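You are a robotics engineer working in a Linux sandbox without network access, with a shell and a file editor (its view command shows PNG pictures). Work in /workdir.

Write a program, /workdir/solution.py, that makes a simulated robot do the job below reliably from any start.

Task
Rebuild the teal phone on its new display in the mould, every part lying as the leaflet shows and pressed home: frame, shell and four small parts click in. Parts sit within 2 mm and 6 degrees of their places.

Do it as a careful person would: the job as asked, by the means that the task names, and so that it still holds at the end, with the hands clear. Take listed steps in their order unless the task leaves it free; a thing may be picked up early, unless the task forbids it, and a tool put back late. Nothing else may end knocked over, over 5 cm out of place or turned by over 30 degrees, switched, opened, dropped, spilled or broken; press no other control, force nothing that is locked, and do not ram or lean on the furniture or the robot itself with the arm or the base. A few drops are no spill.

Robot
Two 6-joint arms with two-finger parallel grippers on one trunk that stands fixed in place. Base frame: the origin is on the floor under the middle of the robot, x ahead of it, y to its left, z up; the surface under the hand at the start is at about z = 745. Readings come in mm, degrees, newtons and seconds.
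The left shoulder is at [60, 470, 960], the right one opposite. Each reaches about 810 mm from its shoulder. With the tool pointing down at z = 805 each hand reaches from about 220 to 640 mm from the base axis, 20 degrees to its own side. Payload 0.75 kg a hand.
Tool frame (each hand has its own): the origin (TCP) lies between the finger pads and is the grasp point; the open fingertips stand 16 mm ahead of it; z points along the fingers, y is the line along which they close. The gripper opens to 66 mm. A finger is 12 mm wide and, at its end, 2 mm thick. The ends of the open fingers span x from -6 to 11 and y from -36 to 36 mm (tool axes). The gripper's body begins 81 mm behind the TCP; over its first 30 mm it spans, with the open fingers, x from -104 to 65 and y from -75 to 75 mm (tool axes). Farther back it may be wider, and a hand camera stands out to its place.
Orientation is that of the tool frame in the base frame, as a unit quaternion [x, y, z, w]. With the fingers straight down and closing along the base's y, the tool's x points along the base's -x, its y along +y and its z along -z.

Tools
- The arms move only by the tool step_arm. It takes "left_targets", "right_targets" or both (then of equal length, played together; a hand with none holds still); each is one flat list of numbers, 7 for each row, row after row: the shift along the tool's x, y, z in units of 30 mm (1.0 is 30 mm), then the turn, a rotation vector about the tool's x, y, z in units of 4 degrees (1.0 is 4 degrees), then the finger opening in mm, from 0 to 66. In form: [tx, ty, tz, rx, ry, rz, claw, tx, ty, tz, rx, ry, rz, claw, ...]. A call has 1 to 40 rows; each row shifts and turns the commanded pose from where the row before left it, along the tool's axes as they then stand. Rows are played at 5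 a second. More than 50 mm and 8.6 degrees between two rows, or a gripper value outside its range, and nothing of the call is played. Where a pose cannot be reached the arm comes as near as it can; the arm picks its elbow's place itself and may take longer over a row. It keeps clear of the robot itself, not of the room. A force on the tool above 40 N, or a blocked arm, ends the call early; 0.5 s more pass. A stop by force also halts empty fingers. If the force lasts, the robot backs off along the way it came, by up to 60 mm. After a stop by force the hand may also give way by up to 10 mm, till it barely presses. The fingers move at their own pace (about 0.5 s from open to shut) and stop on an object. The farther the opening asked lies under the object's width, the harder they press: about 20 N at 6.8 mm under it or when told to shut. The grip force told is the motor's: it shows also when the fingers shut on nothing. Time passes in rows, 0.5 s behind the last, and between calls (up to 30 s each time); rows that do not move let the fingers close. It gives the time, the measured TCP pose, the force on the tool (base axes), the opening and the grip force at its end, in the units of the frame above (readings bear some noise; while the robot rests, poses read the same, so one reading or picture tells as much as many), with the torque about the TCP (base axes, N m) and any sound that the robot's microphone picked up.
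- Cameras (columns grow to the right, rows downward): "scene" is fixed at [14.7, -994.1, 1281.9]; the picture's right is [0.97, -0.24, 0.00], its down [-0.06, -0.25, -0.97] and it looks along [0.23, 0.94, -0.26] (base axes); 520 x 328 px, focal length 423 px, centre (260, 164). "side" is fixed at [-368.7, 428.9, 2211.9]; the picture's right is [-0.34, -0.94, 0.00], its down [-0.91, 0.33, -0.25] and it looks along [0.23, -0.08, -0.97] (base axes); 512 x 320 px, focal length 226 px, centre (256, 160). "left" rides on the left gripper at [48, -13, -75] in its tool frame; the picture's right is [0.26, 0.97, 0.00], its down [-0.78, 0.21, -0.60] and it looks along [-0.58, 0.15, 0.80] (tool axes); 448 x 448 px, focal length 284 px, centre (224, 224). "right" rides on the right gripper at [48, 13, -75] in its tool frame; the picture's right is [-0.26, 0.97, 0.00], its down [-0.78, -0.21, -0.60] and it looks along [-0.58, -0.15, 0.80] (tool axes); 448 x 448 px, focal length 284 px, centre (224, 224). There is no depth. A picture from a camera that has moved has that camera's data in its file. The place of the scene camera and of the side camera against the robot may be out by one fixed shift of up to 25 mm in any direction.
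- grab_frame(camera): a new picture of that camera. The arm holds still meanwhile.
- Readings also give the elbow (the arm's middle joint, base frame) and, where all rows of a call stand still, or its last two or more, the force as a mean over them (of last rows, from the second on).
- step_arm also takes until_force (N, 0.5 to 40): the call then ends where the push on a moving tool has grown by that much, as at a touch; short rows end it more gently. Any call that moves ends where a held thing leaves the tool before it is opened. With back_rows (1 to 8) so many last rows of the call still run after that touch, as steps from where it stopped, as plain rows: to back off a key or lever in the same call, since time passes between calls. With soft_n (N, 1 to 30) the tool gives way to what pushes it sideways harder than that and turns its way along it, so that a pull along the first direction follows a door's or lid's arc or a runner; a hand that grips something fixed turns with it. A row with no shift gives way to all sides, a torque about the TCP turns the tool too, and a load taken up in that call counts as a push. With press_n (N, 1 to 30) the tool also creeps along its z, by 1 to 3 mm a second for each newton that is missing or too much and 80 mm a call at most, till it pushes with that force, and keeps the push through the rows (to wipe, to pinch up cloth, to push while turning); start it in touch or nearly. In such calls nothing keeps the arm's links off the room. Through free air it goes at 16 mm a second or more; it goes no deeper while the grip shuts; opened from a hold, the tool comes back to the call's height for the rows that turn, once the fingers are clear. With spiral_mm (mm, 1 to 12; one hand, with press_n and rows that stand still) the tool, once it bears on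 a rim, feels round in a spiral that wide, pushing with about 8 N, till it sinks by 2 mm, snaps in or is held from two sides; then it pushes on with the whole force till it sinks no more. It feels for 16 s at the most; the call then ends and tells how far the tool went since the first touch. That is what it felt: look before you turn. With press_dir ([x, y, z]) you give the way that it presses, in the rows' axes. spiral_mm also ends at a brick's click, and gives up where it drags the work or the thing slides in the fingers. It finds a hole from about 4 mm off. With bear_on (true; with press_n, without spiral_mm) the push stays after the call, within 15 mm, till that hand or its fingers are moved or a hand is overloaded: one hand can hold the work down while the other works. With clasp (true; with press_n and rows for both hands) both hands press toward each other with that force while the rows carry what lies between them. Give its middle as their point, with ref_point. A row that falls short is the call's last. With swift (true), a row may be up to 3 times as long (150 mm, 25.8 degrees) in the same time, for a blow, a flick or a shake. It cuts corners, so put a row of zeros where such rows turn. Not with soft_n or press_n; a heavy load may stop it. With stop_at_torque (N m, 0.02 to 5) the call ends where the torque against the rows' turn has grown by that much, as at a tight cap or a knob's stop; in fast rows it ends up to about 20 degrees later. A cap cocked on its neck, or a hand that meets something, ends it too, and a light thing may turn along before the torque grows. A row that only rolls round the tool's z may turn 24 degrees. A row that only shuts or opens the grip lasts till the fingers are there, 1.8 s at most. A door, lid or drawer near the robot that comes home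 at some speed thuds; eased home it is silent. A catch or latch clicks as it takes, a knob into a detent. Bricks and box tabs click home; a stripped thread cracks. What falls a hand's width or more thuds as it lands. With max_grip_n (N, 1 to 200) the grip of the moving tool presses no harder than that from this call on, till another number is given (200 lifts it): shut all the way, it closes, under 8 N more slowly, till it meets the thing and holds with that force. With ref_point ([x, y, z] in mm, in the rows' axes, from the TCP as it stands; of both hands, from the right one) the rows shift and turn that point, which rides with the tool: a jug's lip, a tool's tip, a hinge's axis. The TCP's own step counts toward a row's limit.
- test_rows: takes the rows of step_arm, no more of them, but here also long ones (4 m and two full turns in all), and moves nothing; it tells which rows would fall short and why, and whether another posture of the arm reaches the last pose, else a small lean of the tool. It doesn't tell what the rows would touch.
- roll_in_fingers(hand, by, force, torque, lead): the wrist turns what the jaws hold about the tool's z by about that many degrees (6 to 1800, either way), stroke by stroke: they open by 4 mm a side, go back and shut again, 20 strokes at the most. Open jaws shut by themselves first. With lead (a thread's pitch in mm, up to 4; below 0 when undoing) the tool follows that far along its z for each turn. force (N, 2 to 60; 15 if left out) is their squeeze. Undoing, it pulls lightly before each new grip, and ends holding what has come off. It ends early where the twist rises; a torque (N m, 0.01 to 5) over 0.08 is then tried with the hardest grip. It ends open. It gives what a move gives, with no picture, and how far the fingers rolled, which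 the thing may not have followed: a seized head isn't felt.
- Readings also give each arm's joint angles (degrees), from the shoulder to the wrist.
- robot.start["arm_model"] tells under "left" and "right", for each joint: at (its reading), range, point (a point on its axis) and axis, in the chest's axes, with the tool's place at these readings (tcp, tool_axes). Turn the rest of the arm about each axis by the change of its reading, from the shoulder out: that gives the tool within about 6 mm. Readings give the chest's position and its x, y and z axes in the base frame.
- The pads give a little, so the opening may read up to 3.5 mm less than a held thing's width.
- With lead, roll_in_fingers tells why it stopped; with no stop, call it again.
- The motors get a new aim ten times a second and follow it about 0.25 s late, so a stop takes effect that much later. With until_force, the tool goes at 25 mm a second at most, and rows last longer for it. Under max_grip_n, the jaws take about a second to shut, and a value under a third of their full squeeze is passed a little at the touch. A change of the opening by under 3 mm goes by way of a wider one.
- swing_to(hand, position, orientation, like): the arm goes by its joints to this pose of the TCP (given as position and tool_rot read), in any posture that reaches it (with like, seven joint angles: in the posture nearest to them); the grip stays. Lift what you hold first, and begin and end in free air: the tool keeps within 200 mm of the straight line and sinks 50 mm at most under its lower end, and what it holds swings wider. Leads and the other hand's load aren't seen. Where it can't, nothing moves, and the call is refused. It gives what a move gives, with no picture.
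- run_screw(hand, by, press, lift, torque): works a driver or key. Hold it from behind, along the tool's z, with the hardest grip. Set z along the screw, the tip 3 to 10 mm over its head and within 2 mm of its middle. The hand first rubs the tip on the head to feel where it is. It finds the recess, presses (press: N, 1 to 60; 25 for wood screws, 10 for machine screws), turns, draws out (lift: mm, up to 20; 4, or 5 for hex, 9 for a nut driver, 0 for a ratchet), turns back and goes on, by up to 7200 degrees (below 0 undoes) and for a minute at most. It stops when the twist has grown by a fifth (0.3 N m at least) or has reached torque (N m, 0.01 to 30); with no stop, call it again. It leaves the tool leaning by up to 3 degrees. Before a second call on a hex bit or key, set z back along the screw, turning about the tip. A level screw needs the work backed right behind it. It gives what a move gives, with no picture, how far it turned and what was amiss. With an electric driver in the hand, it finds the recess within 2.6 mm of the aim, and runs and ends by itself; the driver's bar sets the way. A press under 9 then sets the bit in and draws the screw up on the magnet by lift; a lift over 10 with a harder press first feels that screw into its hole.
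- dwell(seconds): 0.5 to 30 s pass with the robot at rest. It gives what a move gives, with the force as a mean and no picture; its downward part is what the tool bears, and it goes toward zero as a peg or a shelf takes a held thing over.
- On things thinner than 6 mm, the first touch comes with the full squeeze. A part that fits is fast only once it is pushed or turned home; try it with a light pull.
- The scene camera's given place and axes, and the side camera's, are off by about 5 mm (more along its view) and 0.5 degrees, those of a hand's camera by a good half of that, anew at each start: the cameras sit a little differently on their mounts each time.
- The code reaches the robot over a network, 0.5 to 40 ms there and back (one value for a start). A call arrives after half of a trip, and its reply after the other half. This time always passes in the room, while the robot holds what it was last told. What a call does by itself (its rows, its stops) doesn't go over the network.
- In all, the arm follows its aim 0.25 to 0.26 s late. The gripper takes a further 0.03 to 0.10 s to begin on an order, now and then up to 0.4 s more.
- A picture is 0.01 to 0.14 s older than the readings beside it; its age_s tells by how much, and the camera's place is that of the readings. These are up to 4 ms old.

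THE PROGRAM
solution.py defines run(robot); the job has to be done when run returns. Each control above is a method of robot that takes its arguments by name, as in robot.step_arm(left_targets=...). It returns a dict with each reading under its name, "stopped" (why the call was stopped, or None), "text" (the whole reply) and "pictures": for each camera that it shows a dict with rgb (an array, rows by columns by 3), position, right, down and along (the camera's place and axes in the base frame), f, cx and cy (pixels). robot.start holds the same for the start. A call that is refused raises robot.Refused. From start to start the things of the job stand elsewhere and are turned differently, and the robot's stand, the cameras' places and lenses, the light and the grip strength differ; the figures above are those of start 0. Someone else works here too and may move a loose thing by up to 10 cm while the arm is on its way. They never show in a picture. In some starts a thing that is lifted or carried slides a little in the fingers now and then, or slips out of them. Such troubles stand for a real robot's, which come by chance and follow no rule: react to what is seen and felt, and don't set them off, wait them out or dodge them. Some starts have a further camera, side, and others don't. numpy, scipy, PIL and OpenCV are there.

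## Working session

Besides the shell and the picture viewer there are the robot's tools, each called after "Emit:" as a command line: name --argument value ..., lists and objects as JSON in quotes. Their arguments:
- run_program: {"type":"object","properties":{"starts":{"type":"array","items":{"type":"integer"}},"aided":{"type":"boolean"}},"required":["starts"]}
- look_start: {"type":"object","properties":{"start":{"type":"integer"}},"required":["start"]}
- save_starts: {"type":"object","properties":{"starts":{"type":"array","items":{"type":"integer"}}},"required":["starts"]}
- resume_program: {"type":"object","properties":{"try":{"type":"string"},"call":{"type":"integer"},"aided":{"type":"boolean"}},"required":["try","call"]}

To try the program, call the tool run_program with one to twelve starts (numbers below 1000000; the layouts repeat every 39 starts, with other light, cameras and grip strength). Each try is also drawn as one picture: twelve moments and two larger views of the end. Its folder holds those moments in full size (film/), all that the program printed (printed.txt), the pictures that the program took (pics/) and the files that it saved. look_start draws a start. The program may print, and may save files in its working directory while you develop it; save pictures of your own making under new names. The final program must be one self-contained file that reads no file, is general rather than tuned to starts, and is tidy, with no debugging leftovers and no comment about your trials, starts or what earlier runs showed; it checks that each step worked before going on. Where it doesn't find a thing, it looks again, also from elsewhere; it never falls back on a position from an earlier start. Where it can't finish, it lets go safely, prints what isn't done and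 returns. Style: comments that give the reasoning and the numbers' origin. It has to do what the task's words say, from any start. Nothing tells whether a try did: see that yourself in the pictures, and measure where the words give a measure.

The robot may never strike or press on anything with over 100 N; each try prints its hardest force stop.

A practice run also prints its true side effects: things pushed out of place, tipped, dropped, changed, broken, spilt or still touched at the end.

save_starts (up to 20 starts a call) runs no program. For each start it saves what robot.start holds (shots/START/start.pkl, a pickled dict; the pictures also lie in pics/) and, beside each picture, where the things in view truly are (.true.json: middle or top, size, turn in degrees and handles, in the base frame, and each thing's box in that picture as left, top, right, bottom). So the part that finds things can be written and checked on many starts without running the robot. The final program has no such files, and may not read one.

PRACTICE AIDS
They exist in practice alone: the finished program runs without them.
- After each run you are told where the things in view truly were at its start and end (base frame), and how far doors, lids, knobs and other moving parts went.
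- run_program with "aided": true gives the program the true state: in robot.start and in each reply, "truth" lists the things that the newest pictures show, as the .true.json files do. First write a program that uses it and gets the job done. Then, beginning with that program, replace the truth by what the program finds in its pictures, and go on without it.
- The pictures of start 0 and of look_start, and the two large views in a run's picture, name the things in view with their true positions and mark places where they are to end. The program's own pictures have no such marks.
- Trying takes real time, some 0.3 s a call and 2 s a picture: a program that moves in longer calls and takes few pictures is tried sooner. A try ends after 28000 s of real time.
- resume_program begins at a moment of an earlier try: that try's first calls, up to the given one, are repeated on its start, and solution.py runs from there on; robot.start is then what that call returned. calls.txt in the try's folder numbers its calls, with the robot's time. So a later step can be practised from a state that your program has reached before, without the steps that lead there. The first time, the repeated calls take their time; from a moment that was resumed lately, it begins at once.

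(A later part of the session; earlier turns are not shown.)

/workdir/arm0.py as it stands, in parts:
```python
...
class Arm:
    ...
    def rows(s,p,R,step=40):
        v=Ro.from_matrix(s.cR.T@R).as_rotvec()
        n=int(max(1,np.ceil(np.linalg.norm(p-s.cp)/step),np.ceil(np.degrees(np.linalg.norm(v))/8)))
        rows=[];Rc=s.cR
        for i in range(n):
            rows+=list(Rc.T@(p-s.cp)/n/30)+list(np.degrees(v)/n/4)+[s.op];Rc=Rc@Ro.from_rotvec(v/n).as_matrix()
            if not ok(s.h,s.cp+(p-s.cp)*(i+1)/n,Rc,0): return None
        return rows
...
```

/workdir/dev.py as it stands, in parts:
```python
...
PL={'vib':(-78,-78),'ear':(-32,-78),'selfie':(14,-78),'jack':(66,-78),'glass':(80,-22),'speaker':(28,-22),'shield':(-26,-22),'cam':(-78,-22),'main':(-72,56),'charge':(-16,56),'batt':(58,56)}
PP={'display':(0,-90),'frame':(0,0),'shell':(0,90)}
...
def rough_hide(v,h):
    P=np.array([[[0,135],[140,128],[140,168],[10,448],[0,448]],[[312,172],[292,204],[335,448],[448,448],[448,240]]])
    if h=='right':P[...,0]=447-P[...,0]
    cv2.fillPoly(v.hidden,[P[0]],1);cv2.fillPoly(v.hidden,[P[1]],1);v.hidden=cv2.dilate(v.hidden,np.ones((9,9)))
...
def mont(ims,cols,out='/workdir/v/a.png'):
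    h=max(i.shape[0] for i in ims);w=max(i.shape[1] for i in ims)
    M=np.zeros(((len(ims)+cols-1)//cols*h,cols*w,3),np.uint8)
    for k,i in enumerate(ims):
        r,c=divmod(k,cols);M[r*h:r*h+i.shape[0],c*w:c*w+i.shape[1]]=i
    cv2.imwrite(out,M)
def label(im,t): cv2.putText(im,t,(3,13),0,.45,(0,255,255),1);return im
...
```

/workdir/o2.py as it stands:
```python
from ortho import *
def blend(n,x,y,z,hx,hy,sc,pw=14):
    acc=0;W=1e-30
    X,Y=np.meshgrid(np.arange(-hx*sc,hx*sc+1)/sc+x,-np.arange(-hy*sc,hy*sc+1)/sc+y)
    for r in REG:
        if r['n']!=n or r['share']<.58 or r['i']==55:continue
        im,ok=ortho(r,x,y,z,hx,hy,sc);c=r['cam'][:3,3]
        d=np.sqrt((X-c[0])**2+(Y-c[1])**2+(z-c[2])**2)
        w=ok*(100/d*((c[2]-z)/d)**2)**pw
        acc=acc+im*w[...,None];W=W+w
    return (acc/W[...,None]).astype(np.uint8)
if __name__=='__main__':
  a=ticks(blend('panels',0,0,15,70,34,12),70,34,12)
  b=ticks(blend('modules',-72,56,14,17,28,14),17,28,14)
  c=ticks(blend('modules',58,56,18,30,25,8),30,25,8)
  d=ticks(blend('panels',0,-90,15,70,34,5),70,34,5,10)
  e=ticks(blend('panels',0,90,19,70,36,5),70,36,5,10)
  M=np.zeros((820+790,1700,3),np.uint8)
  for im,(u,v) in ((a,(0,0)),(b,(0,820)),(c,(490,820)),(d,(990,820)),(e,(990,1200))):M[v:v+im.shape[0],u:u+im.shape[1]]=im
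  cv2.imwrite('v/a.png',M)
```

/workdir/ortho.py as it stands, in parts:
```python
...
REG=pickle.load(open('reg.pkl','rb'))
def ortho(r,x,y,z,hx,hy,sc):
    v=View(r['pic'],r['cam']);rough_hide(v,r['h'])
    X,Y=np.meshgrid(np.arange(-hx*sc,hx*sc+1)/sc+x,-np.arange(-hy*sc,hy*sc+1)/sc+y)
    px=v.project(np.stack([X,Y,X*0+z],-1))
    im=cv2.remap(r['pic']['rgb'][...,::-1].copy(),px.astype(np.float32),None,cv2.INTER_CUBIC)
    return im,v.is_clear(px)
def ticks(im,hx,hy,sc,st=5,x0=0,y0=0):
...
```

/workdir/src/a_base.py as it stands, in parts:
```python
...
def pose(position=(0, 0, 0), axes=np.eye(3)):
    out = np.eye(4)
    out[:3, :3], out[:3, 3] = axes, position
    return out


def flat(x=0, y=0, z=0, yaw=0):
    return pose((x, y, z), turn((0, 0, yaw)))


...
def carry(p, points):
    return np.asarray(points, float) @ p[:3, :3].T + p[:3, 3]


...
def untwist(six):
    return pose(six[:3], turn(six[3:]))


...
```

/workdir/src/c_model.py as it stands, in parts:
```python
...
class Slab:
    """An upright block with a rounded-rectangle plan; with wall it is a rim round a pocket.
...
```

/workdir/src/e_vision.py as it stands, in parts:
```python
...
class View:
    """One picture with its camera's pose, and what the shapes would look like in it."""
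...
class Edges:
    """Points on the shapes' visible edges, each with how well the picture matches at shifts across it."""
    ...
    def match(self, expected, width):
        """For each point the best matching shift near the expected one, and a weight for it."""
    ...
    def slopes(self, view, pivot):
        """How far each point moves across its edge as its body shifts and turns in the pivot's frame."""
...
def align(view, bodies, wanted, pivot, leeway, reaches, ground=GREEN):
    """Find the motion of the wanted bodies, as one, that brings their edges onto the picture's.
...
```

View /workdir/v/a.png

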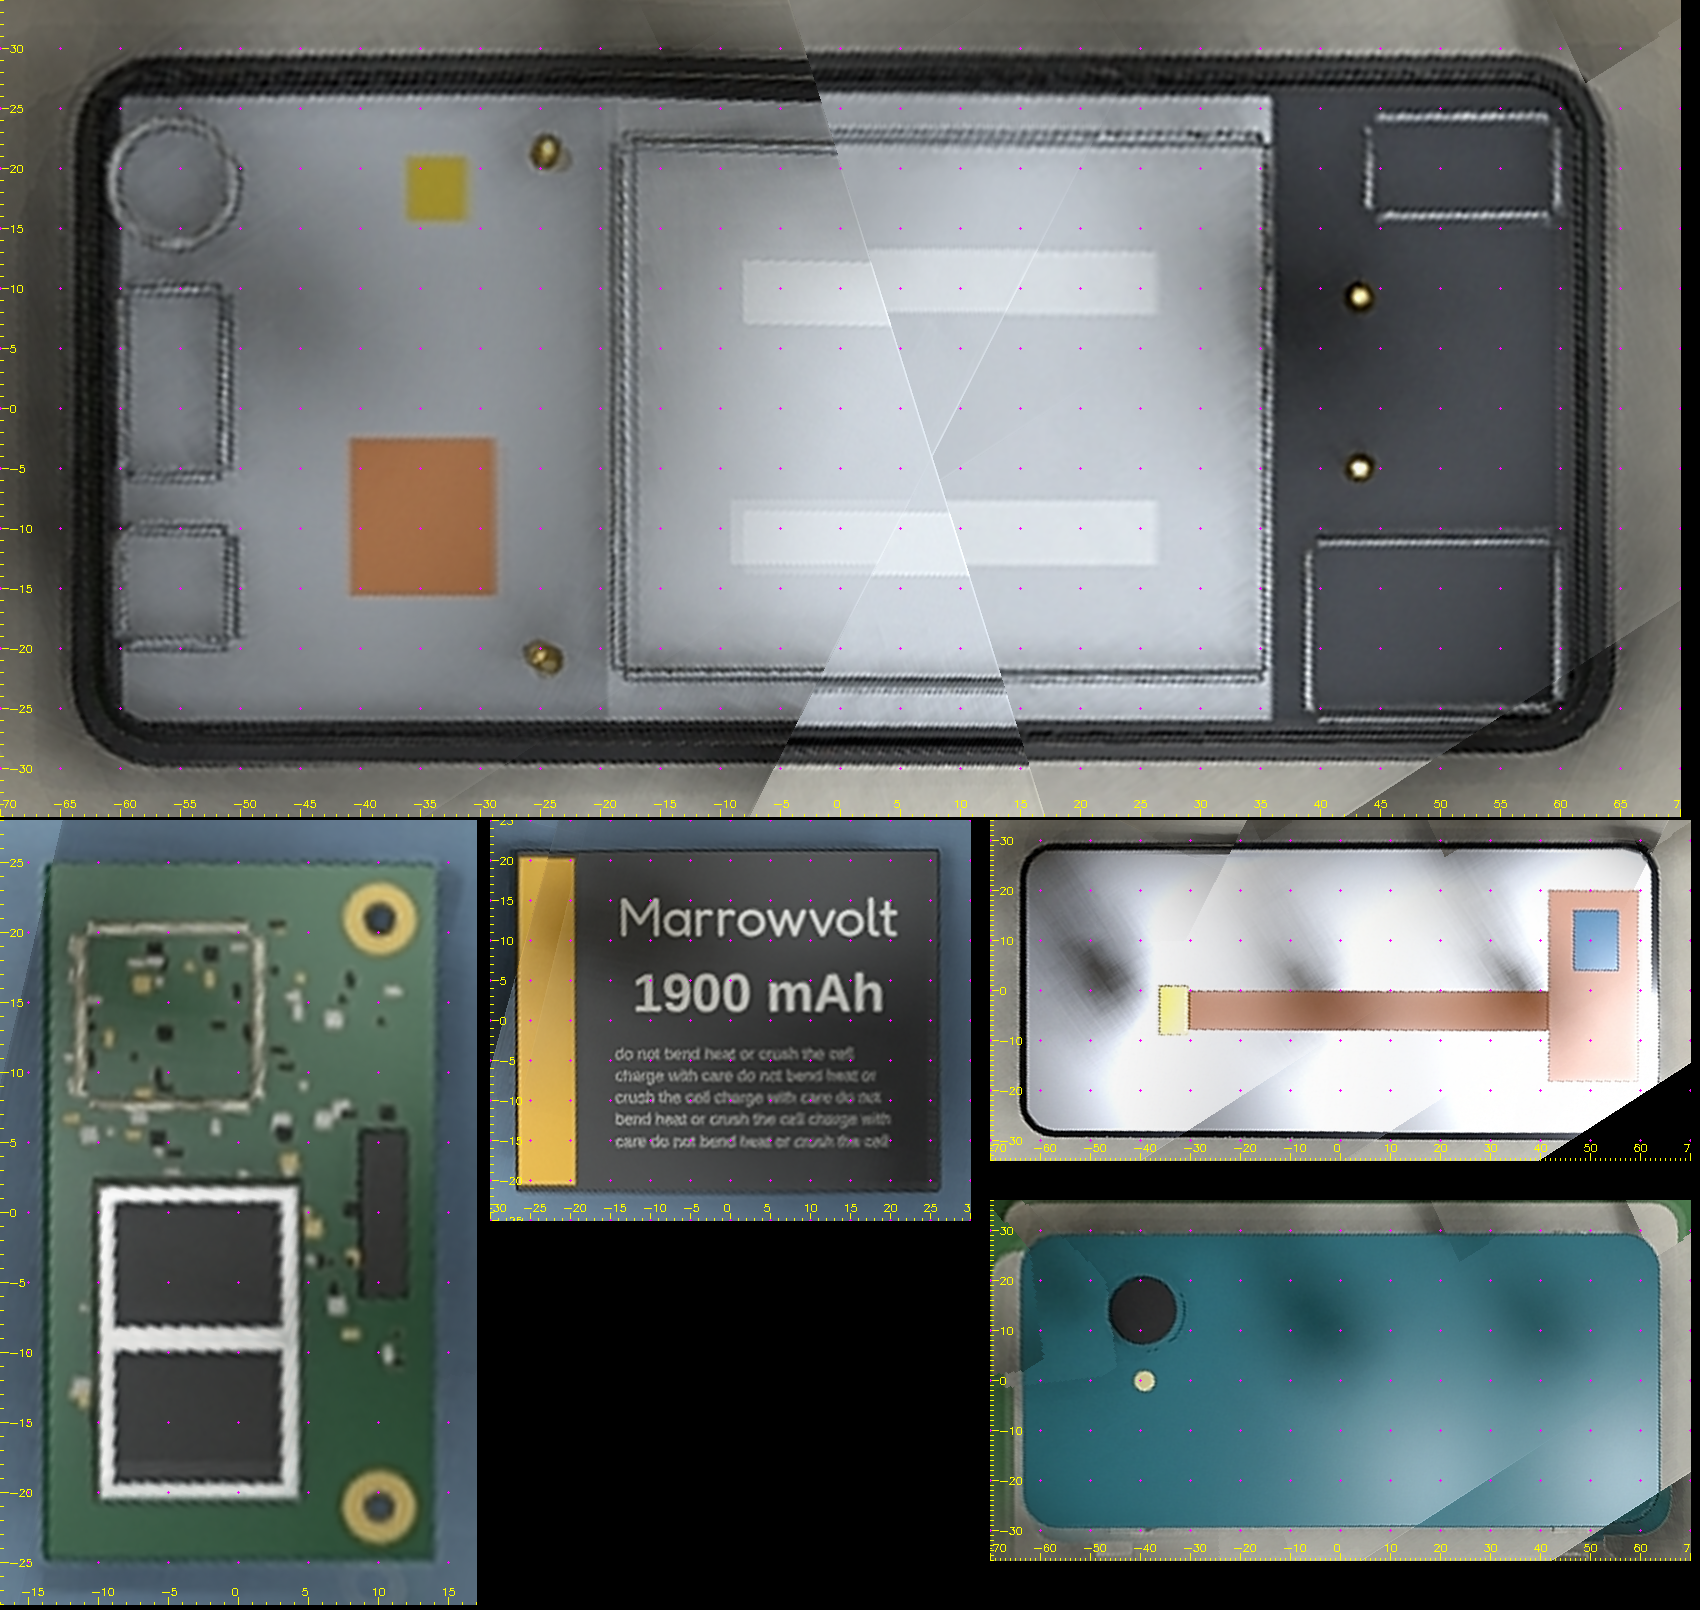

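```bash
cd /workdir; cat > o3.py <<'E'
from o2 import *
ims=[]
for r in REG:
    if r['n']=='mould':
        d=r['cam'][:3,3]
        im,ok=ortho(r,0,0,18,95,60,3.1)
        ims.append(label(ticks(im,95,60,3.1,10),f"{r['tag']} {d.round()} {r['share']:.2f}"))
for r in REG:
    if r['tag'] in('frame_o90_-45','frame_0'):
        im,ok=ortho(r,0,80,17,95,60,3.1);ims.append(label(ticks(im,95,60,3.1,10,0,80),f"{r['tag']} {r['cam'][:3,3].round()} {r['share']:.2f}"))
mont(ims,3)
E
python3 o3.py
```

```text
(no output)
```

View /workdir/v/a.png

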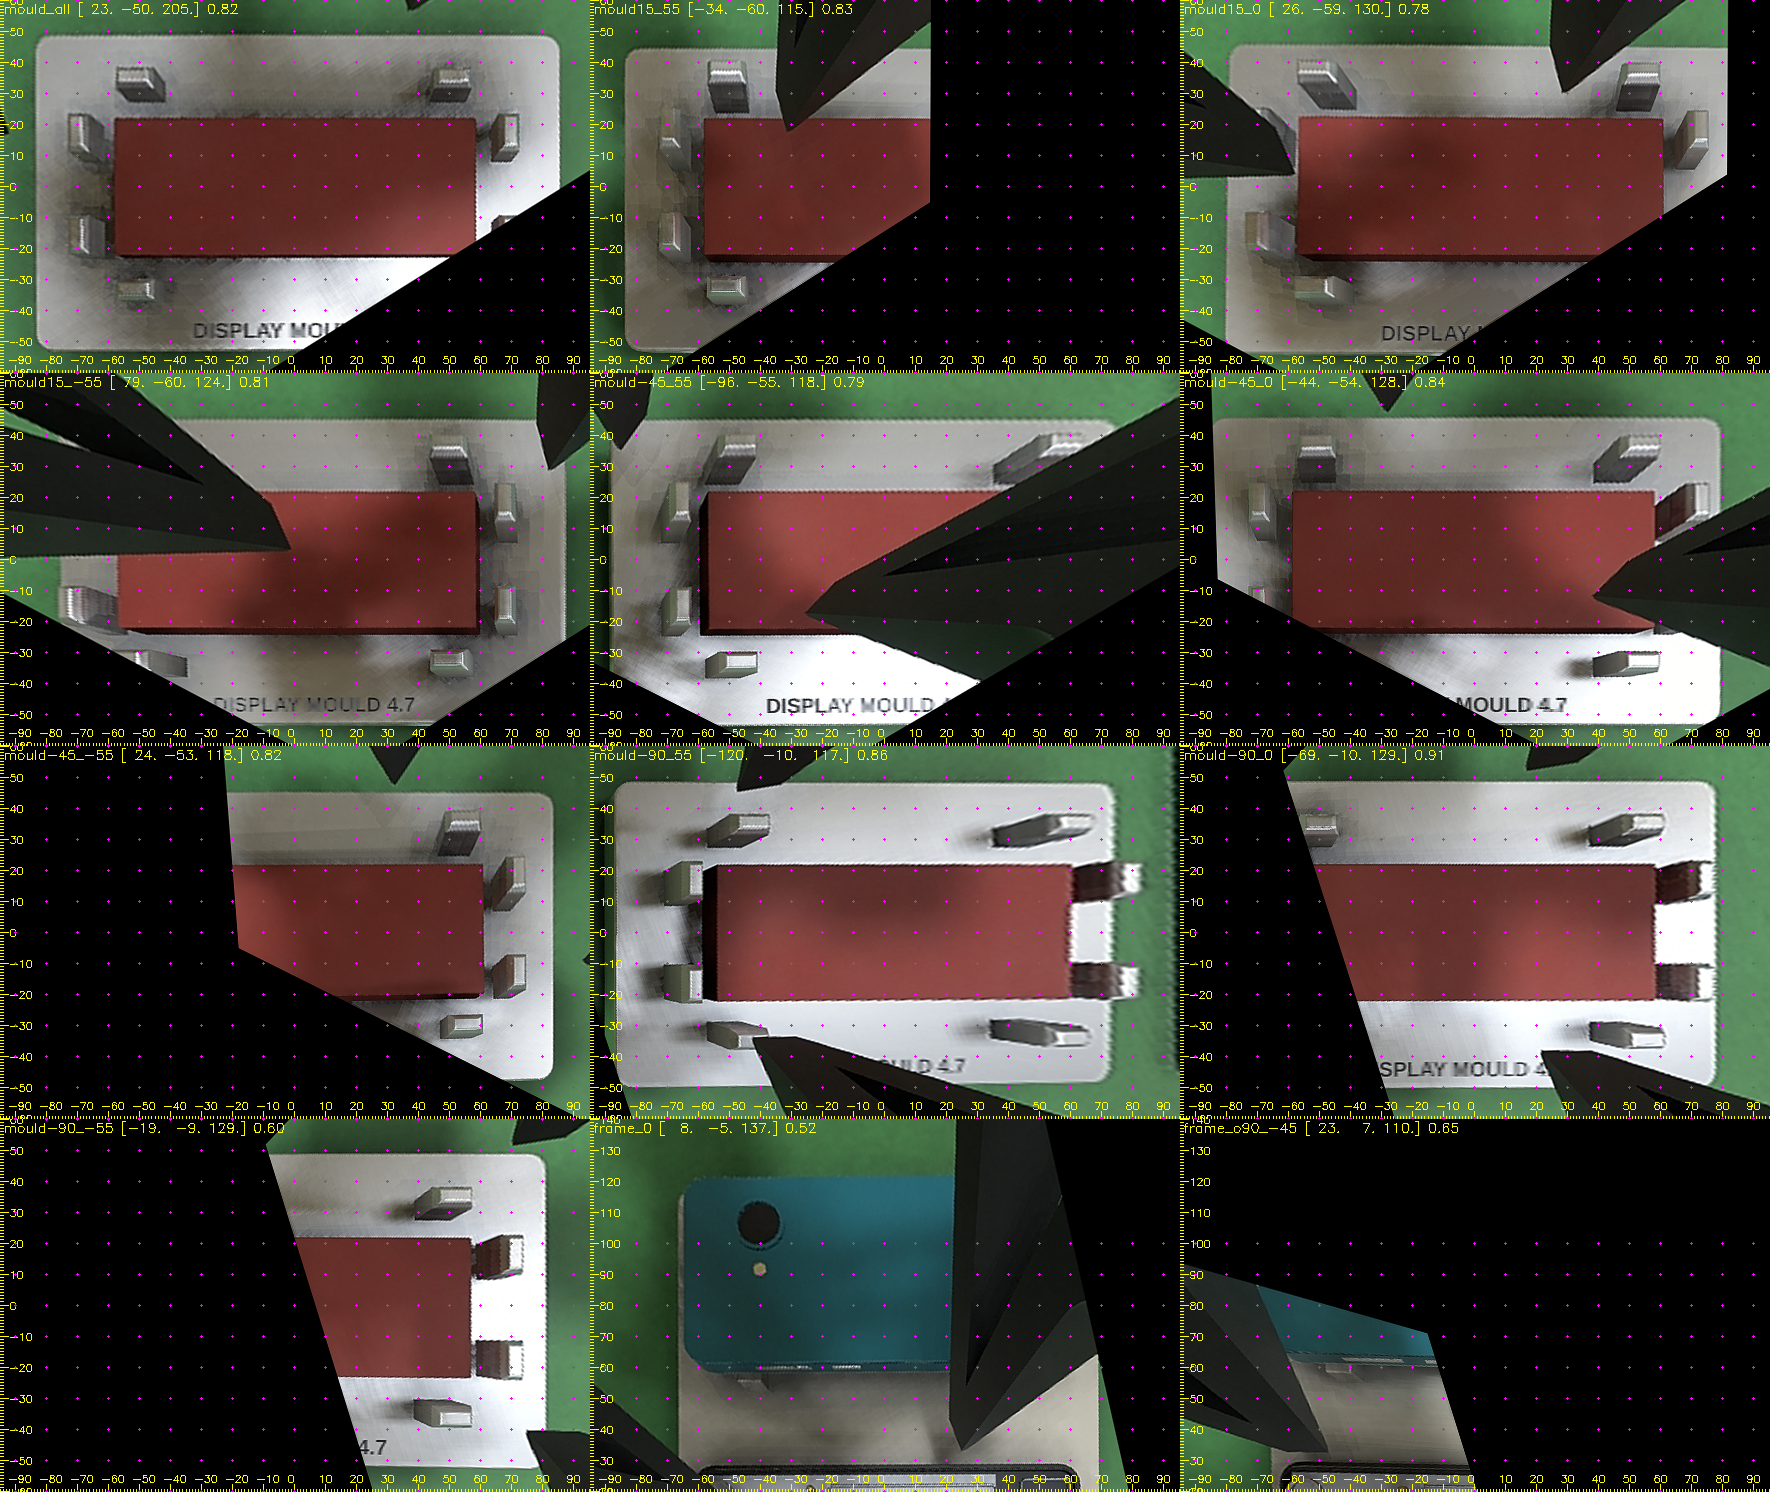

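```bash
cd /workdir; cat > src/d_things.py <<'E'
GREEN, BLUE, BEIGE = (66, 115, 64), (88, 120, 150), (170, 163, 145)
METAL, GREY, DARK, BLACK = (175, 175, 170), (135, 138, 146), (58, 58, 62), (25, 25, 25)
RED, ORANGE, YELLOW, GOLD, TEAL = (135, 48, 42), (175, 105, 55), (200, 160, 45), (175, 140, 55), (42, 105, 118)
BOARD, NAVY, PALE, IVORY = (48, 95, 58), (45, 52, 115), (170, 174, 182), (200, 195, 175)


def mark(x, y, length, width, z, colour, radius=0, edges='t'):
    return Slab(x, y, length, width, radius, z, z, colour, edges=edges)


def disc(x, y, diameter, z, colour, edges='t'):
    return mark(x, y, diameter, diameter, z, colour, diameter / 2, edges)


SHAPES = dict(
    display=[Slab(0, 0, 128, 59, 7, 0, 1.6, BLACK, BLACK, edges='tf'), mark(0, 0, 126, 57, 1.8, METAL, 6),
             mark(5.6, -4, 72, 8, 2, ORANGE), mark(50.6, 1, 18, 38, 2, (215, 140, 95)),
             mark(-33.4, -4, 6, 10, 2.2, YELLOW), mark(51, 10, 9, 12, 2.3, (70, 120, 170))],
    frame=[Slab(0, 0, 128, 59, 7, 0, 1.8, BLACK, BLACK, edges='tf'), mark(0, 0, 120, 52, 1.2, GREY, 1),
           mark(8.2, 0, 55.6, 52, 1.2, PALE, edges=''), mark(48, 0, 24, 52, 1.2, DARK),
           mark(-34.7, -9, 12.2, 13.2, 1.2, ORANGE), mark(-33.6, 18.3, 5.2, 5.4, 1.2, (160, 142, 40)),
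           mark(9, 10.4, 35, 5.4, 1.2, (200, 204, 208)), mark(9, -10.4, 35, 5.4, 1.2, (200, 204, 208)),
           Slab(0, 0, 125, 56, 5.5, 1.8, 3.5, BLACK, BLACK, wall=1.5, edges='i')],
    shell=[Slab(0, 0, 128, 59, 7, 0, 6, TEAL, edges='tf'), disc(-39.2, 0, 4, 6, IVORY), disc(-39.6, 14, 13.4, 6.2, DARK)],
    vib=[Slab(0, 0, 8.8, 8.8, 4.4, 0, 3.6, METAL), disc(0, 0, 6.4, 3.8, (45, 85, 160))],
    ear=[Slab(0, 0, 7, 14, 0, 0, 3.8, METAL), mark(0, 0, 4, 11, 4, (140, 38, 35))],
    selfie=[Slab(0, 0, 8, 8, 0, 0, 3.4, (45, 45, 45), edges='tf'), disc(0, 0, 3, 4.8, (25, 32, 70))],
    jack=[Slab(0, 0, 14, 7, 0, 0, 4, IVORY, (150, 150, 135), edges='tf'), mark(5, 0, 2.4, 6, 4, DARK)],
    cam=[Slab(0, 0, 11, 11, 0, 0, 3, GOLD, edges='tf'), Slab(0, 0, 8, 8, 4, 3, 4, (50, 50, 52), BLACK, edges='tf')],
    shield=[Slab(0, 0, 17, 25, 0, 0, 2, METAL), mark(0, 0, 12, 20, 2.1, ORANGE)],
    speaker=[Slab(0, 0, 19, 13, 0, 0, 3.8, (45, 45, 45), edges='tf'), mark(0, 0, 13, 9, 4, METAL)],
    glass=[Slab(0, 0, 13, 13, 6.5, 0, 2.8, METAL), disc(0, 0, 10.8, 3, BLACK)],
    main=[Slab(0, 0, 28, 50, 0, 0, 1, BOARD, edges='tf'), disc(10, 21, 5, 1, (205, 180, 110)), disc(10, -21, 5, 1, (205, 180, 110)),
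          disc(10, 21, 2.4, 1, DARK, ''), disc(10, -21, 2.4, 1, DARK, ''),
          Slab(-5, 14, 13.4, 13.4, 0, 1, 2.2, (140, 145, 120), wall=0.9, edges='ti'),
          Slab(10.4, 0, 3.4, 12, 0, 1, 2, DARK), Slab(-2.8, -9, 14.4, 22.4, 0, 1, 2.1, METAL),
          mark(-2.8, -3.6, 12, 9, 2.3, DARK), mark(-2.8, -14.4, 12, 9, 2.3, DARK)],
    charge=[Slab(0, 0, 20, 22, 0, 0, 1, NAVY, edges='tf'), disc(-5.8, 7, 5, 1, (190, 165, 105)), disc(-5.8, -7, 5, 1, (190, 165, 105)),
            disc(-5.8, 7, 2.6, 1, DARK, ''), disc(-5.8, -7, 2.6, 1, DARK, ''), Slab(0.5, 6.5, 3, 3, 0, 1, 2, GOLD),
            Slab(6.6, -2, 6.6, 8, 0, 1, 3.8, METAL)],
    batt=[Slab(0, 0, 53, 43, 0, 0, 4.8, (50, 50, 50), edges='tf'), mark(-23, 0, 7, 41.4, 4.8, YELLOW)],
    modules=[Slab(0, 0, 206, 204, 6, 0, 3, BLUE, edges='tf')],
    panels=[Slab(0, 0, 150, 262, 6, 0, 3, BEIGE, edges='tf')],
    mould=[Slab(0, 0, 176, 106, 6, 0, 8, METAL, (60, 85, 55), edges='t'), Slab(0, 0, 116, 44, 0, 8, 18, RED, (35, 18, 15), edges='t')],
)
E
cat > ba.py <<'E'
from dev import *
import scipy.sparse as sp, scipy.sparse.linalg as sl
FIX={'modules':'LW','panels':'LW','mould':'LW'}
def ba(REG,groups,names,its=(4,3,2,2),FIX=FIX,hide=lambda v,r:rough_hide(v,r['h'])):
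  for reach in its:
    keys={};I=[];J=[];V=[];B=[];n=0;pri={}
    def col(k,s):
        pri[k]=s;return keys.setdefault(k,len(keys))
    shares=[]
    for ri,r in enumerate(REG):
        G=groups(r);v=View(r['pic'],r['cam']);hide(v,r)
        bodies=[(SHAPES[k],p) for k,p in G];al=range(len(G))
        piv=r['cam']@flat(0,0,100)
        m,sh,c,d=align(v,bodies,al,piv,[3,3,3,2,2,2],[reach+3,reach]);v.camera=r['cam']=inv(m)@v.camera;r['share']=sh;shares.append(sh)
        if sh<.55:continue
        e=Edges(v,bodies,al,reach);f,w=e.match(np.zeros(len(e.points)),reach/3)
        w=np.sqrt(w)/.4;rows=n+np.arange(len(f));n+=len(f);B.append(f*w)
        def add(rw,c,val):I.append(rw);J.append(np.full(len(rw),c));V.append(val)
        S=e.slopes(v,piv)
        for k in range(6):add(rows,col(('c',ri,k),3),S[:,k]*w)
        num=0
        for k,p in G:
            S=e.slopes(v,p)[:,:3]*w[:,None]
            for si,s in enumerate(SHAPES[k]):
                num+=1;q=e.slab==num
                if not q.any() or k not in names:continue
                nl=e.rows[q,3:6]@p[:3,:3];pl=carry(inv(p),e.points[q]);g=(S[q]*nl).sum(1);foot=e.rows[q,6]>0
                inner=((pl[:,:2]-s.plan[:2])*nl[:,:2]).sum(1)<0;sg=np.where(inner,-1,1)
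                fx=FIX.get(k,'') if si==0 else ''
                if si>0:
                    add(rows[q],col((k,si,'x'),1),S[q,0]);add(rows[q],col((k,si,'y'),1),S[q,1])
                if s.plan[4]*2==s.plan[2]: add(rows[q],col((k,si,'D'),1),g*.5*sg)
                else:
                    if 'L' not in fx:add(rows[q],col((k,si,'L'),1),g*.5*sg*abs(nl[:,0]))
                    if 'W' not in fx:add(rows[q],col((k,si,'W'),1),g*.5*sg*abs(nl[:,1]))
                    if s.plan[4]:add(rows[q],col((k,si,'r'),1),g*sg*(1-abs(nl[:,0])-abs(nl[:,1])))
                if s.wall:add(rows[q],col((k,si,'w'),.5),g*inner)
                add(rows[q],col((k,'z',s.z1),1),S[q,2]*~foot)
                if s.z0:add(rows[q],col((k,'z',s.z0),1),S[q,2]*foot)
    A=sp.csr_matrix((np.concatenate(V),(np.concatenate(I),np.concatenate(J))),shape=(n,len(keys)))
    H=(A.T@A).toarray()+np.diag([1/pri[k]**2 for k in keys]);x=np.linalg.solve(H,A.T@np.concatenate(B));sd=np.sqrt(np.diag(np.linalg.inv(H)))
    g=lambda *k:x[keys[k]] if k in keys else 0
    for k in names:
        new=[]
        for si,s in enumerate(SHAPES[k]):
            X,Y,L,W,R=s.plan
            if (k,si,'D') in keys:L=W=L+g(k,si,'D');R=L/2
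            new.append(Slab(X+g(k,si,'x'),Y+g(k,si,'y'),L+g(k,si,'L'),W+g(k,si,'W'),max(R+g(k,si,'r'),0),s.z0+g(k,'z',s.z0),s.z1+g(k,'z',s.z1),s.top,s.side,s.wall+g(k,si,'w'),s.edges))
        SHAPES[k]=new
    print('share',np.mean(shares).round(3),np.min(shares).round(2),n,flush=True)
  for k in names:
    print(k,' | '.join(' '.join(f'{a:.2f}' for a in s.plan)+f' z {s.z0:.2f} {s.z1:.2f}'+(f' w{s.wall:.2f}' if s.wall else '') for s in SHAPES[k] if s.edges))
def groups(r):
    n=r['n']
    if n=='mould':return [(n,np.eye(4))]
    return [(n,np.eye(4))]+[(k,flat(*xy,13)) for k,xy in (PL if n=='modules' else PP).items()]
if __name__=='__main__':
    REG=pickle.load(open('reg.pkl','rb'))
    for r in REG:
        if r['n']!='modules' and r['share']<.62 or r['i']==55 and r['n']=='panels':
            tip=inv(r['P'])@pose(r['p']);r['cam']=tip@untwist([-2,0,4,-.3,0,2.8] if r['n']=='panels' else [0,0,0,0,0,2.4])@inv(tip)@inv(r['P'])@View(r['pic']).told
    ba(REG,groups,list(SHAPES),its=(5,4,3,2,2))
    pickle.dump(REG,open('reg2.pkl','wb'))
E
time python3 ba.py
```

```text
share 0.737 0.02 75122
share 0.834 0.02 78818
share 0.841 0.02 78381
share 0.843 0.02 77974
share 0.843 0.02 77713
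display 0.00 0.00 127.22 58.55 6.78 z 0.00 2.10 | -0.02 0.04 125.09 56.06 5.55 z 1.75 1.75 | 6.03 -3.94 72.44 8.01 0.00 z 1.61 1.61 | 51.06 0.97 18.03 38.29 0.00 z 1.61 1.61 | -33.20 -3.90 5.92 10.22 0.00 z 1.70 1.70 | 51.53 10.01 9.04 12.13 0.00 z 1.75 1.75
frame 0.00 0.00 128.27 59.18 7.01 z 0.00 0.40 | -0.22 -0.02 120.11 52.05 1.00 z 0.71 0.71 | 48.25 -0.08 25.10 52.65 0.00 z 0.71 0.71 | -34.92 -9.10 12.07 13.14 0.00 z 0.71 0.71 | -33.67 18.26 4.80 5.23 0.00 z 0.71 0.71 | 8.44 10.44 36.14 5.24 0.00 z 0.71 0.71 | 8.44 -10.43 36.16 5.36 0.00 z 0.71 0.71 | -0.14 0.00 125.30 55.67 4.96 z 0.40 1.68 w1.65
shell 0.00 0.00 128.26 59.37 7.32 z 0.00 5.64 | -39.64 0.29 4.09 4.09 2.05 z 5.64 5.64 | -39.50 14.01 13.57 13.57 6.79 z 6.73 6.73
vib 0.00 0.00 8.27 8.27 4.14 z 0.00 2.99 | -0.14 -0.14 6.32 6.32 3.16 z 3.44 3.44
ear 0.00 0.00 6.41 13.44 0.00 z 0.00 2.92 | -0.06 -0.08 4.01 11.04 0.00 z 3.45 3.45
selfie 0.00 0.00 8.04 8.11 0.00 z 0.00 2.85 | -0.06 -0.10 2.90 2.90 1.45 z 5.12 5.12
jack 0.00 0.00 13.64 6.38 0.00 z 0.00 4.15 | 5.44 0.02 2.44 6.09 0.00 z 4.15 4.15
cam 0.00 0.00 11.01 10.97 0.00 z 0.00 2.82 | -0.16 0.04 8.33 8.33 4.17 z 2.82 3.71
shield 0.00 0.00 17.38 25.30 0.00 z 0.00 1.73 | -0.08 0.04 12.09 20.10 0.00 z 2.14 2.14
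speaker 0.00 0.00 19.00 13.06 0.00 z 0.00 3.99 | 0.03 -0.02 12.86 8.83 0.00 z 4.04 4.04
glass 0.00 0.00 12.29 12.29 6.15 z 0.00 2.43 | 0.06 0.00 10.78 10.78 5.39 z 2.60 2.60
main 0.00 0.00 27.85 50.08 0.00 z 0.00 0.65 | 9.80 21.23 5.14 5.14 2.57 z 0.65 0.65 | 9.81 -20.86 5.31 5.31 2.66 z 0.65 0.65 | -5.17 14.11 14.06 14.00 0.00 z 0.65 1.12 w1.37 | 10.08 0.08 3.16 11.81 0.00 z 0.65 2.18 | -3.09 -8.91 14.10 22.21 0.00 z 0.65 1.92 | -3.19 -3.46 12.12 9.17 0.00 z 2.21 2.21 | -3.17 -14.09 12.14 9.74 0.00 z 2.21 2.21
charge 0.00 0.00 20.00 21.97 0.00 z 0.00 0.72 | -6.09 7.22 5.51 5.51 2.76 z 0.72 0.72 | -6.12 -6.85 5.57 5.57 2.79 z 0.72 0.72 | 0.21 6.67 3.40 2.96 0.00 z 0.72 1.61 | 6.37 -2.03 6.56 7.75 0.00 z 0.72 3.21
batt 0.00 0.00 53.06 43.12 0.00 z 0.00 4.48 | -22.61 0.13 7.25 41.28 0.00 z 4.48 4.48
modules 0.00 0.00 206.00 204.00 5.87 z 0.00 4.18
panels 0.00 0.00 150.00 262.00 5.74 z 0.00 3.66
mould 0.00 0.00 176.00 106.00 6.06 z 0.00 8.69 | 0.06 0.02 116.41 44.00 0.00 z 8.69 17.21
real	2m22.505s
user	2m22.434s
sys	0m1.718s
```

```bash
cd /workdir && ls && ls src runs && wc -l src/* *.py
```

```text
an2.py
arm0.py
ba.py
cr.py
dev.py
e1.py
e2.py
e3.py
geo.py
kin.py
lf.py
lm.py
mont.py
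o2.py
o3.py
ortho.py
pics
plot.py
reg.pkl
reg.py
reg.txt
reg2.pkl
runs
shots
solution.py
src
start0
tab.py
v
runs:
002_start1
004_start12
005_start12
006_start12
006_start2
007_start31
008_start31
009_start29
009_start37

src:
a_base.py
c_model.py
d_things.py
e_vision.py
   52 src/a_base.py
   58 src/c_model.py
   45 src/d_things.py
  214 src/e_vision.py
   11 an2.py
   44 arm0.py
   63 ba.py
    5 cr.py
   28 dev.py
   45 e1.py
   16 e2.py
   19 e3.py
    8 geo.py
   39 kin.py
   11 lf.py
   12 lm.py
   12 mont.py
   20 o2.py
   11 o3.py
   34 ortho.py
   23 plot.py
   32 reg.py
  102 solution.py
   12 tab.py
  916 total
```

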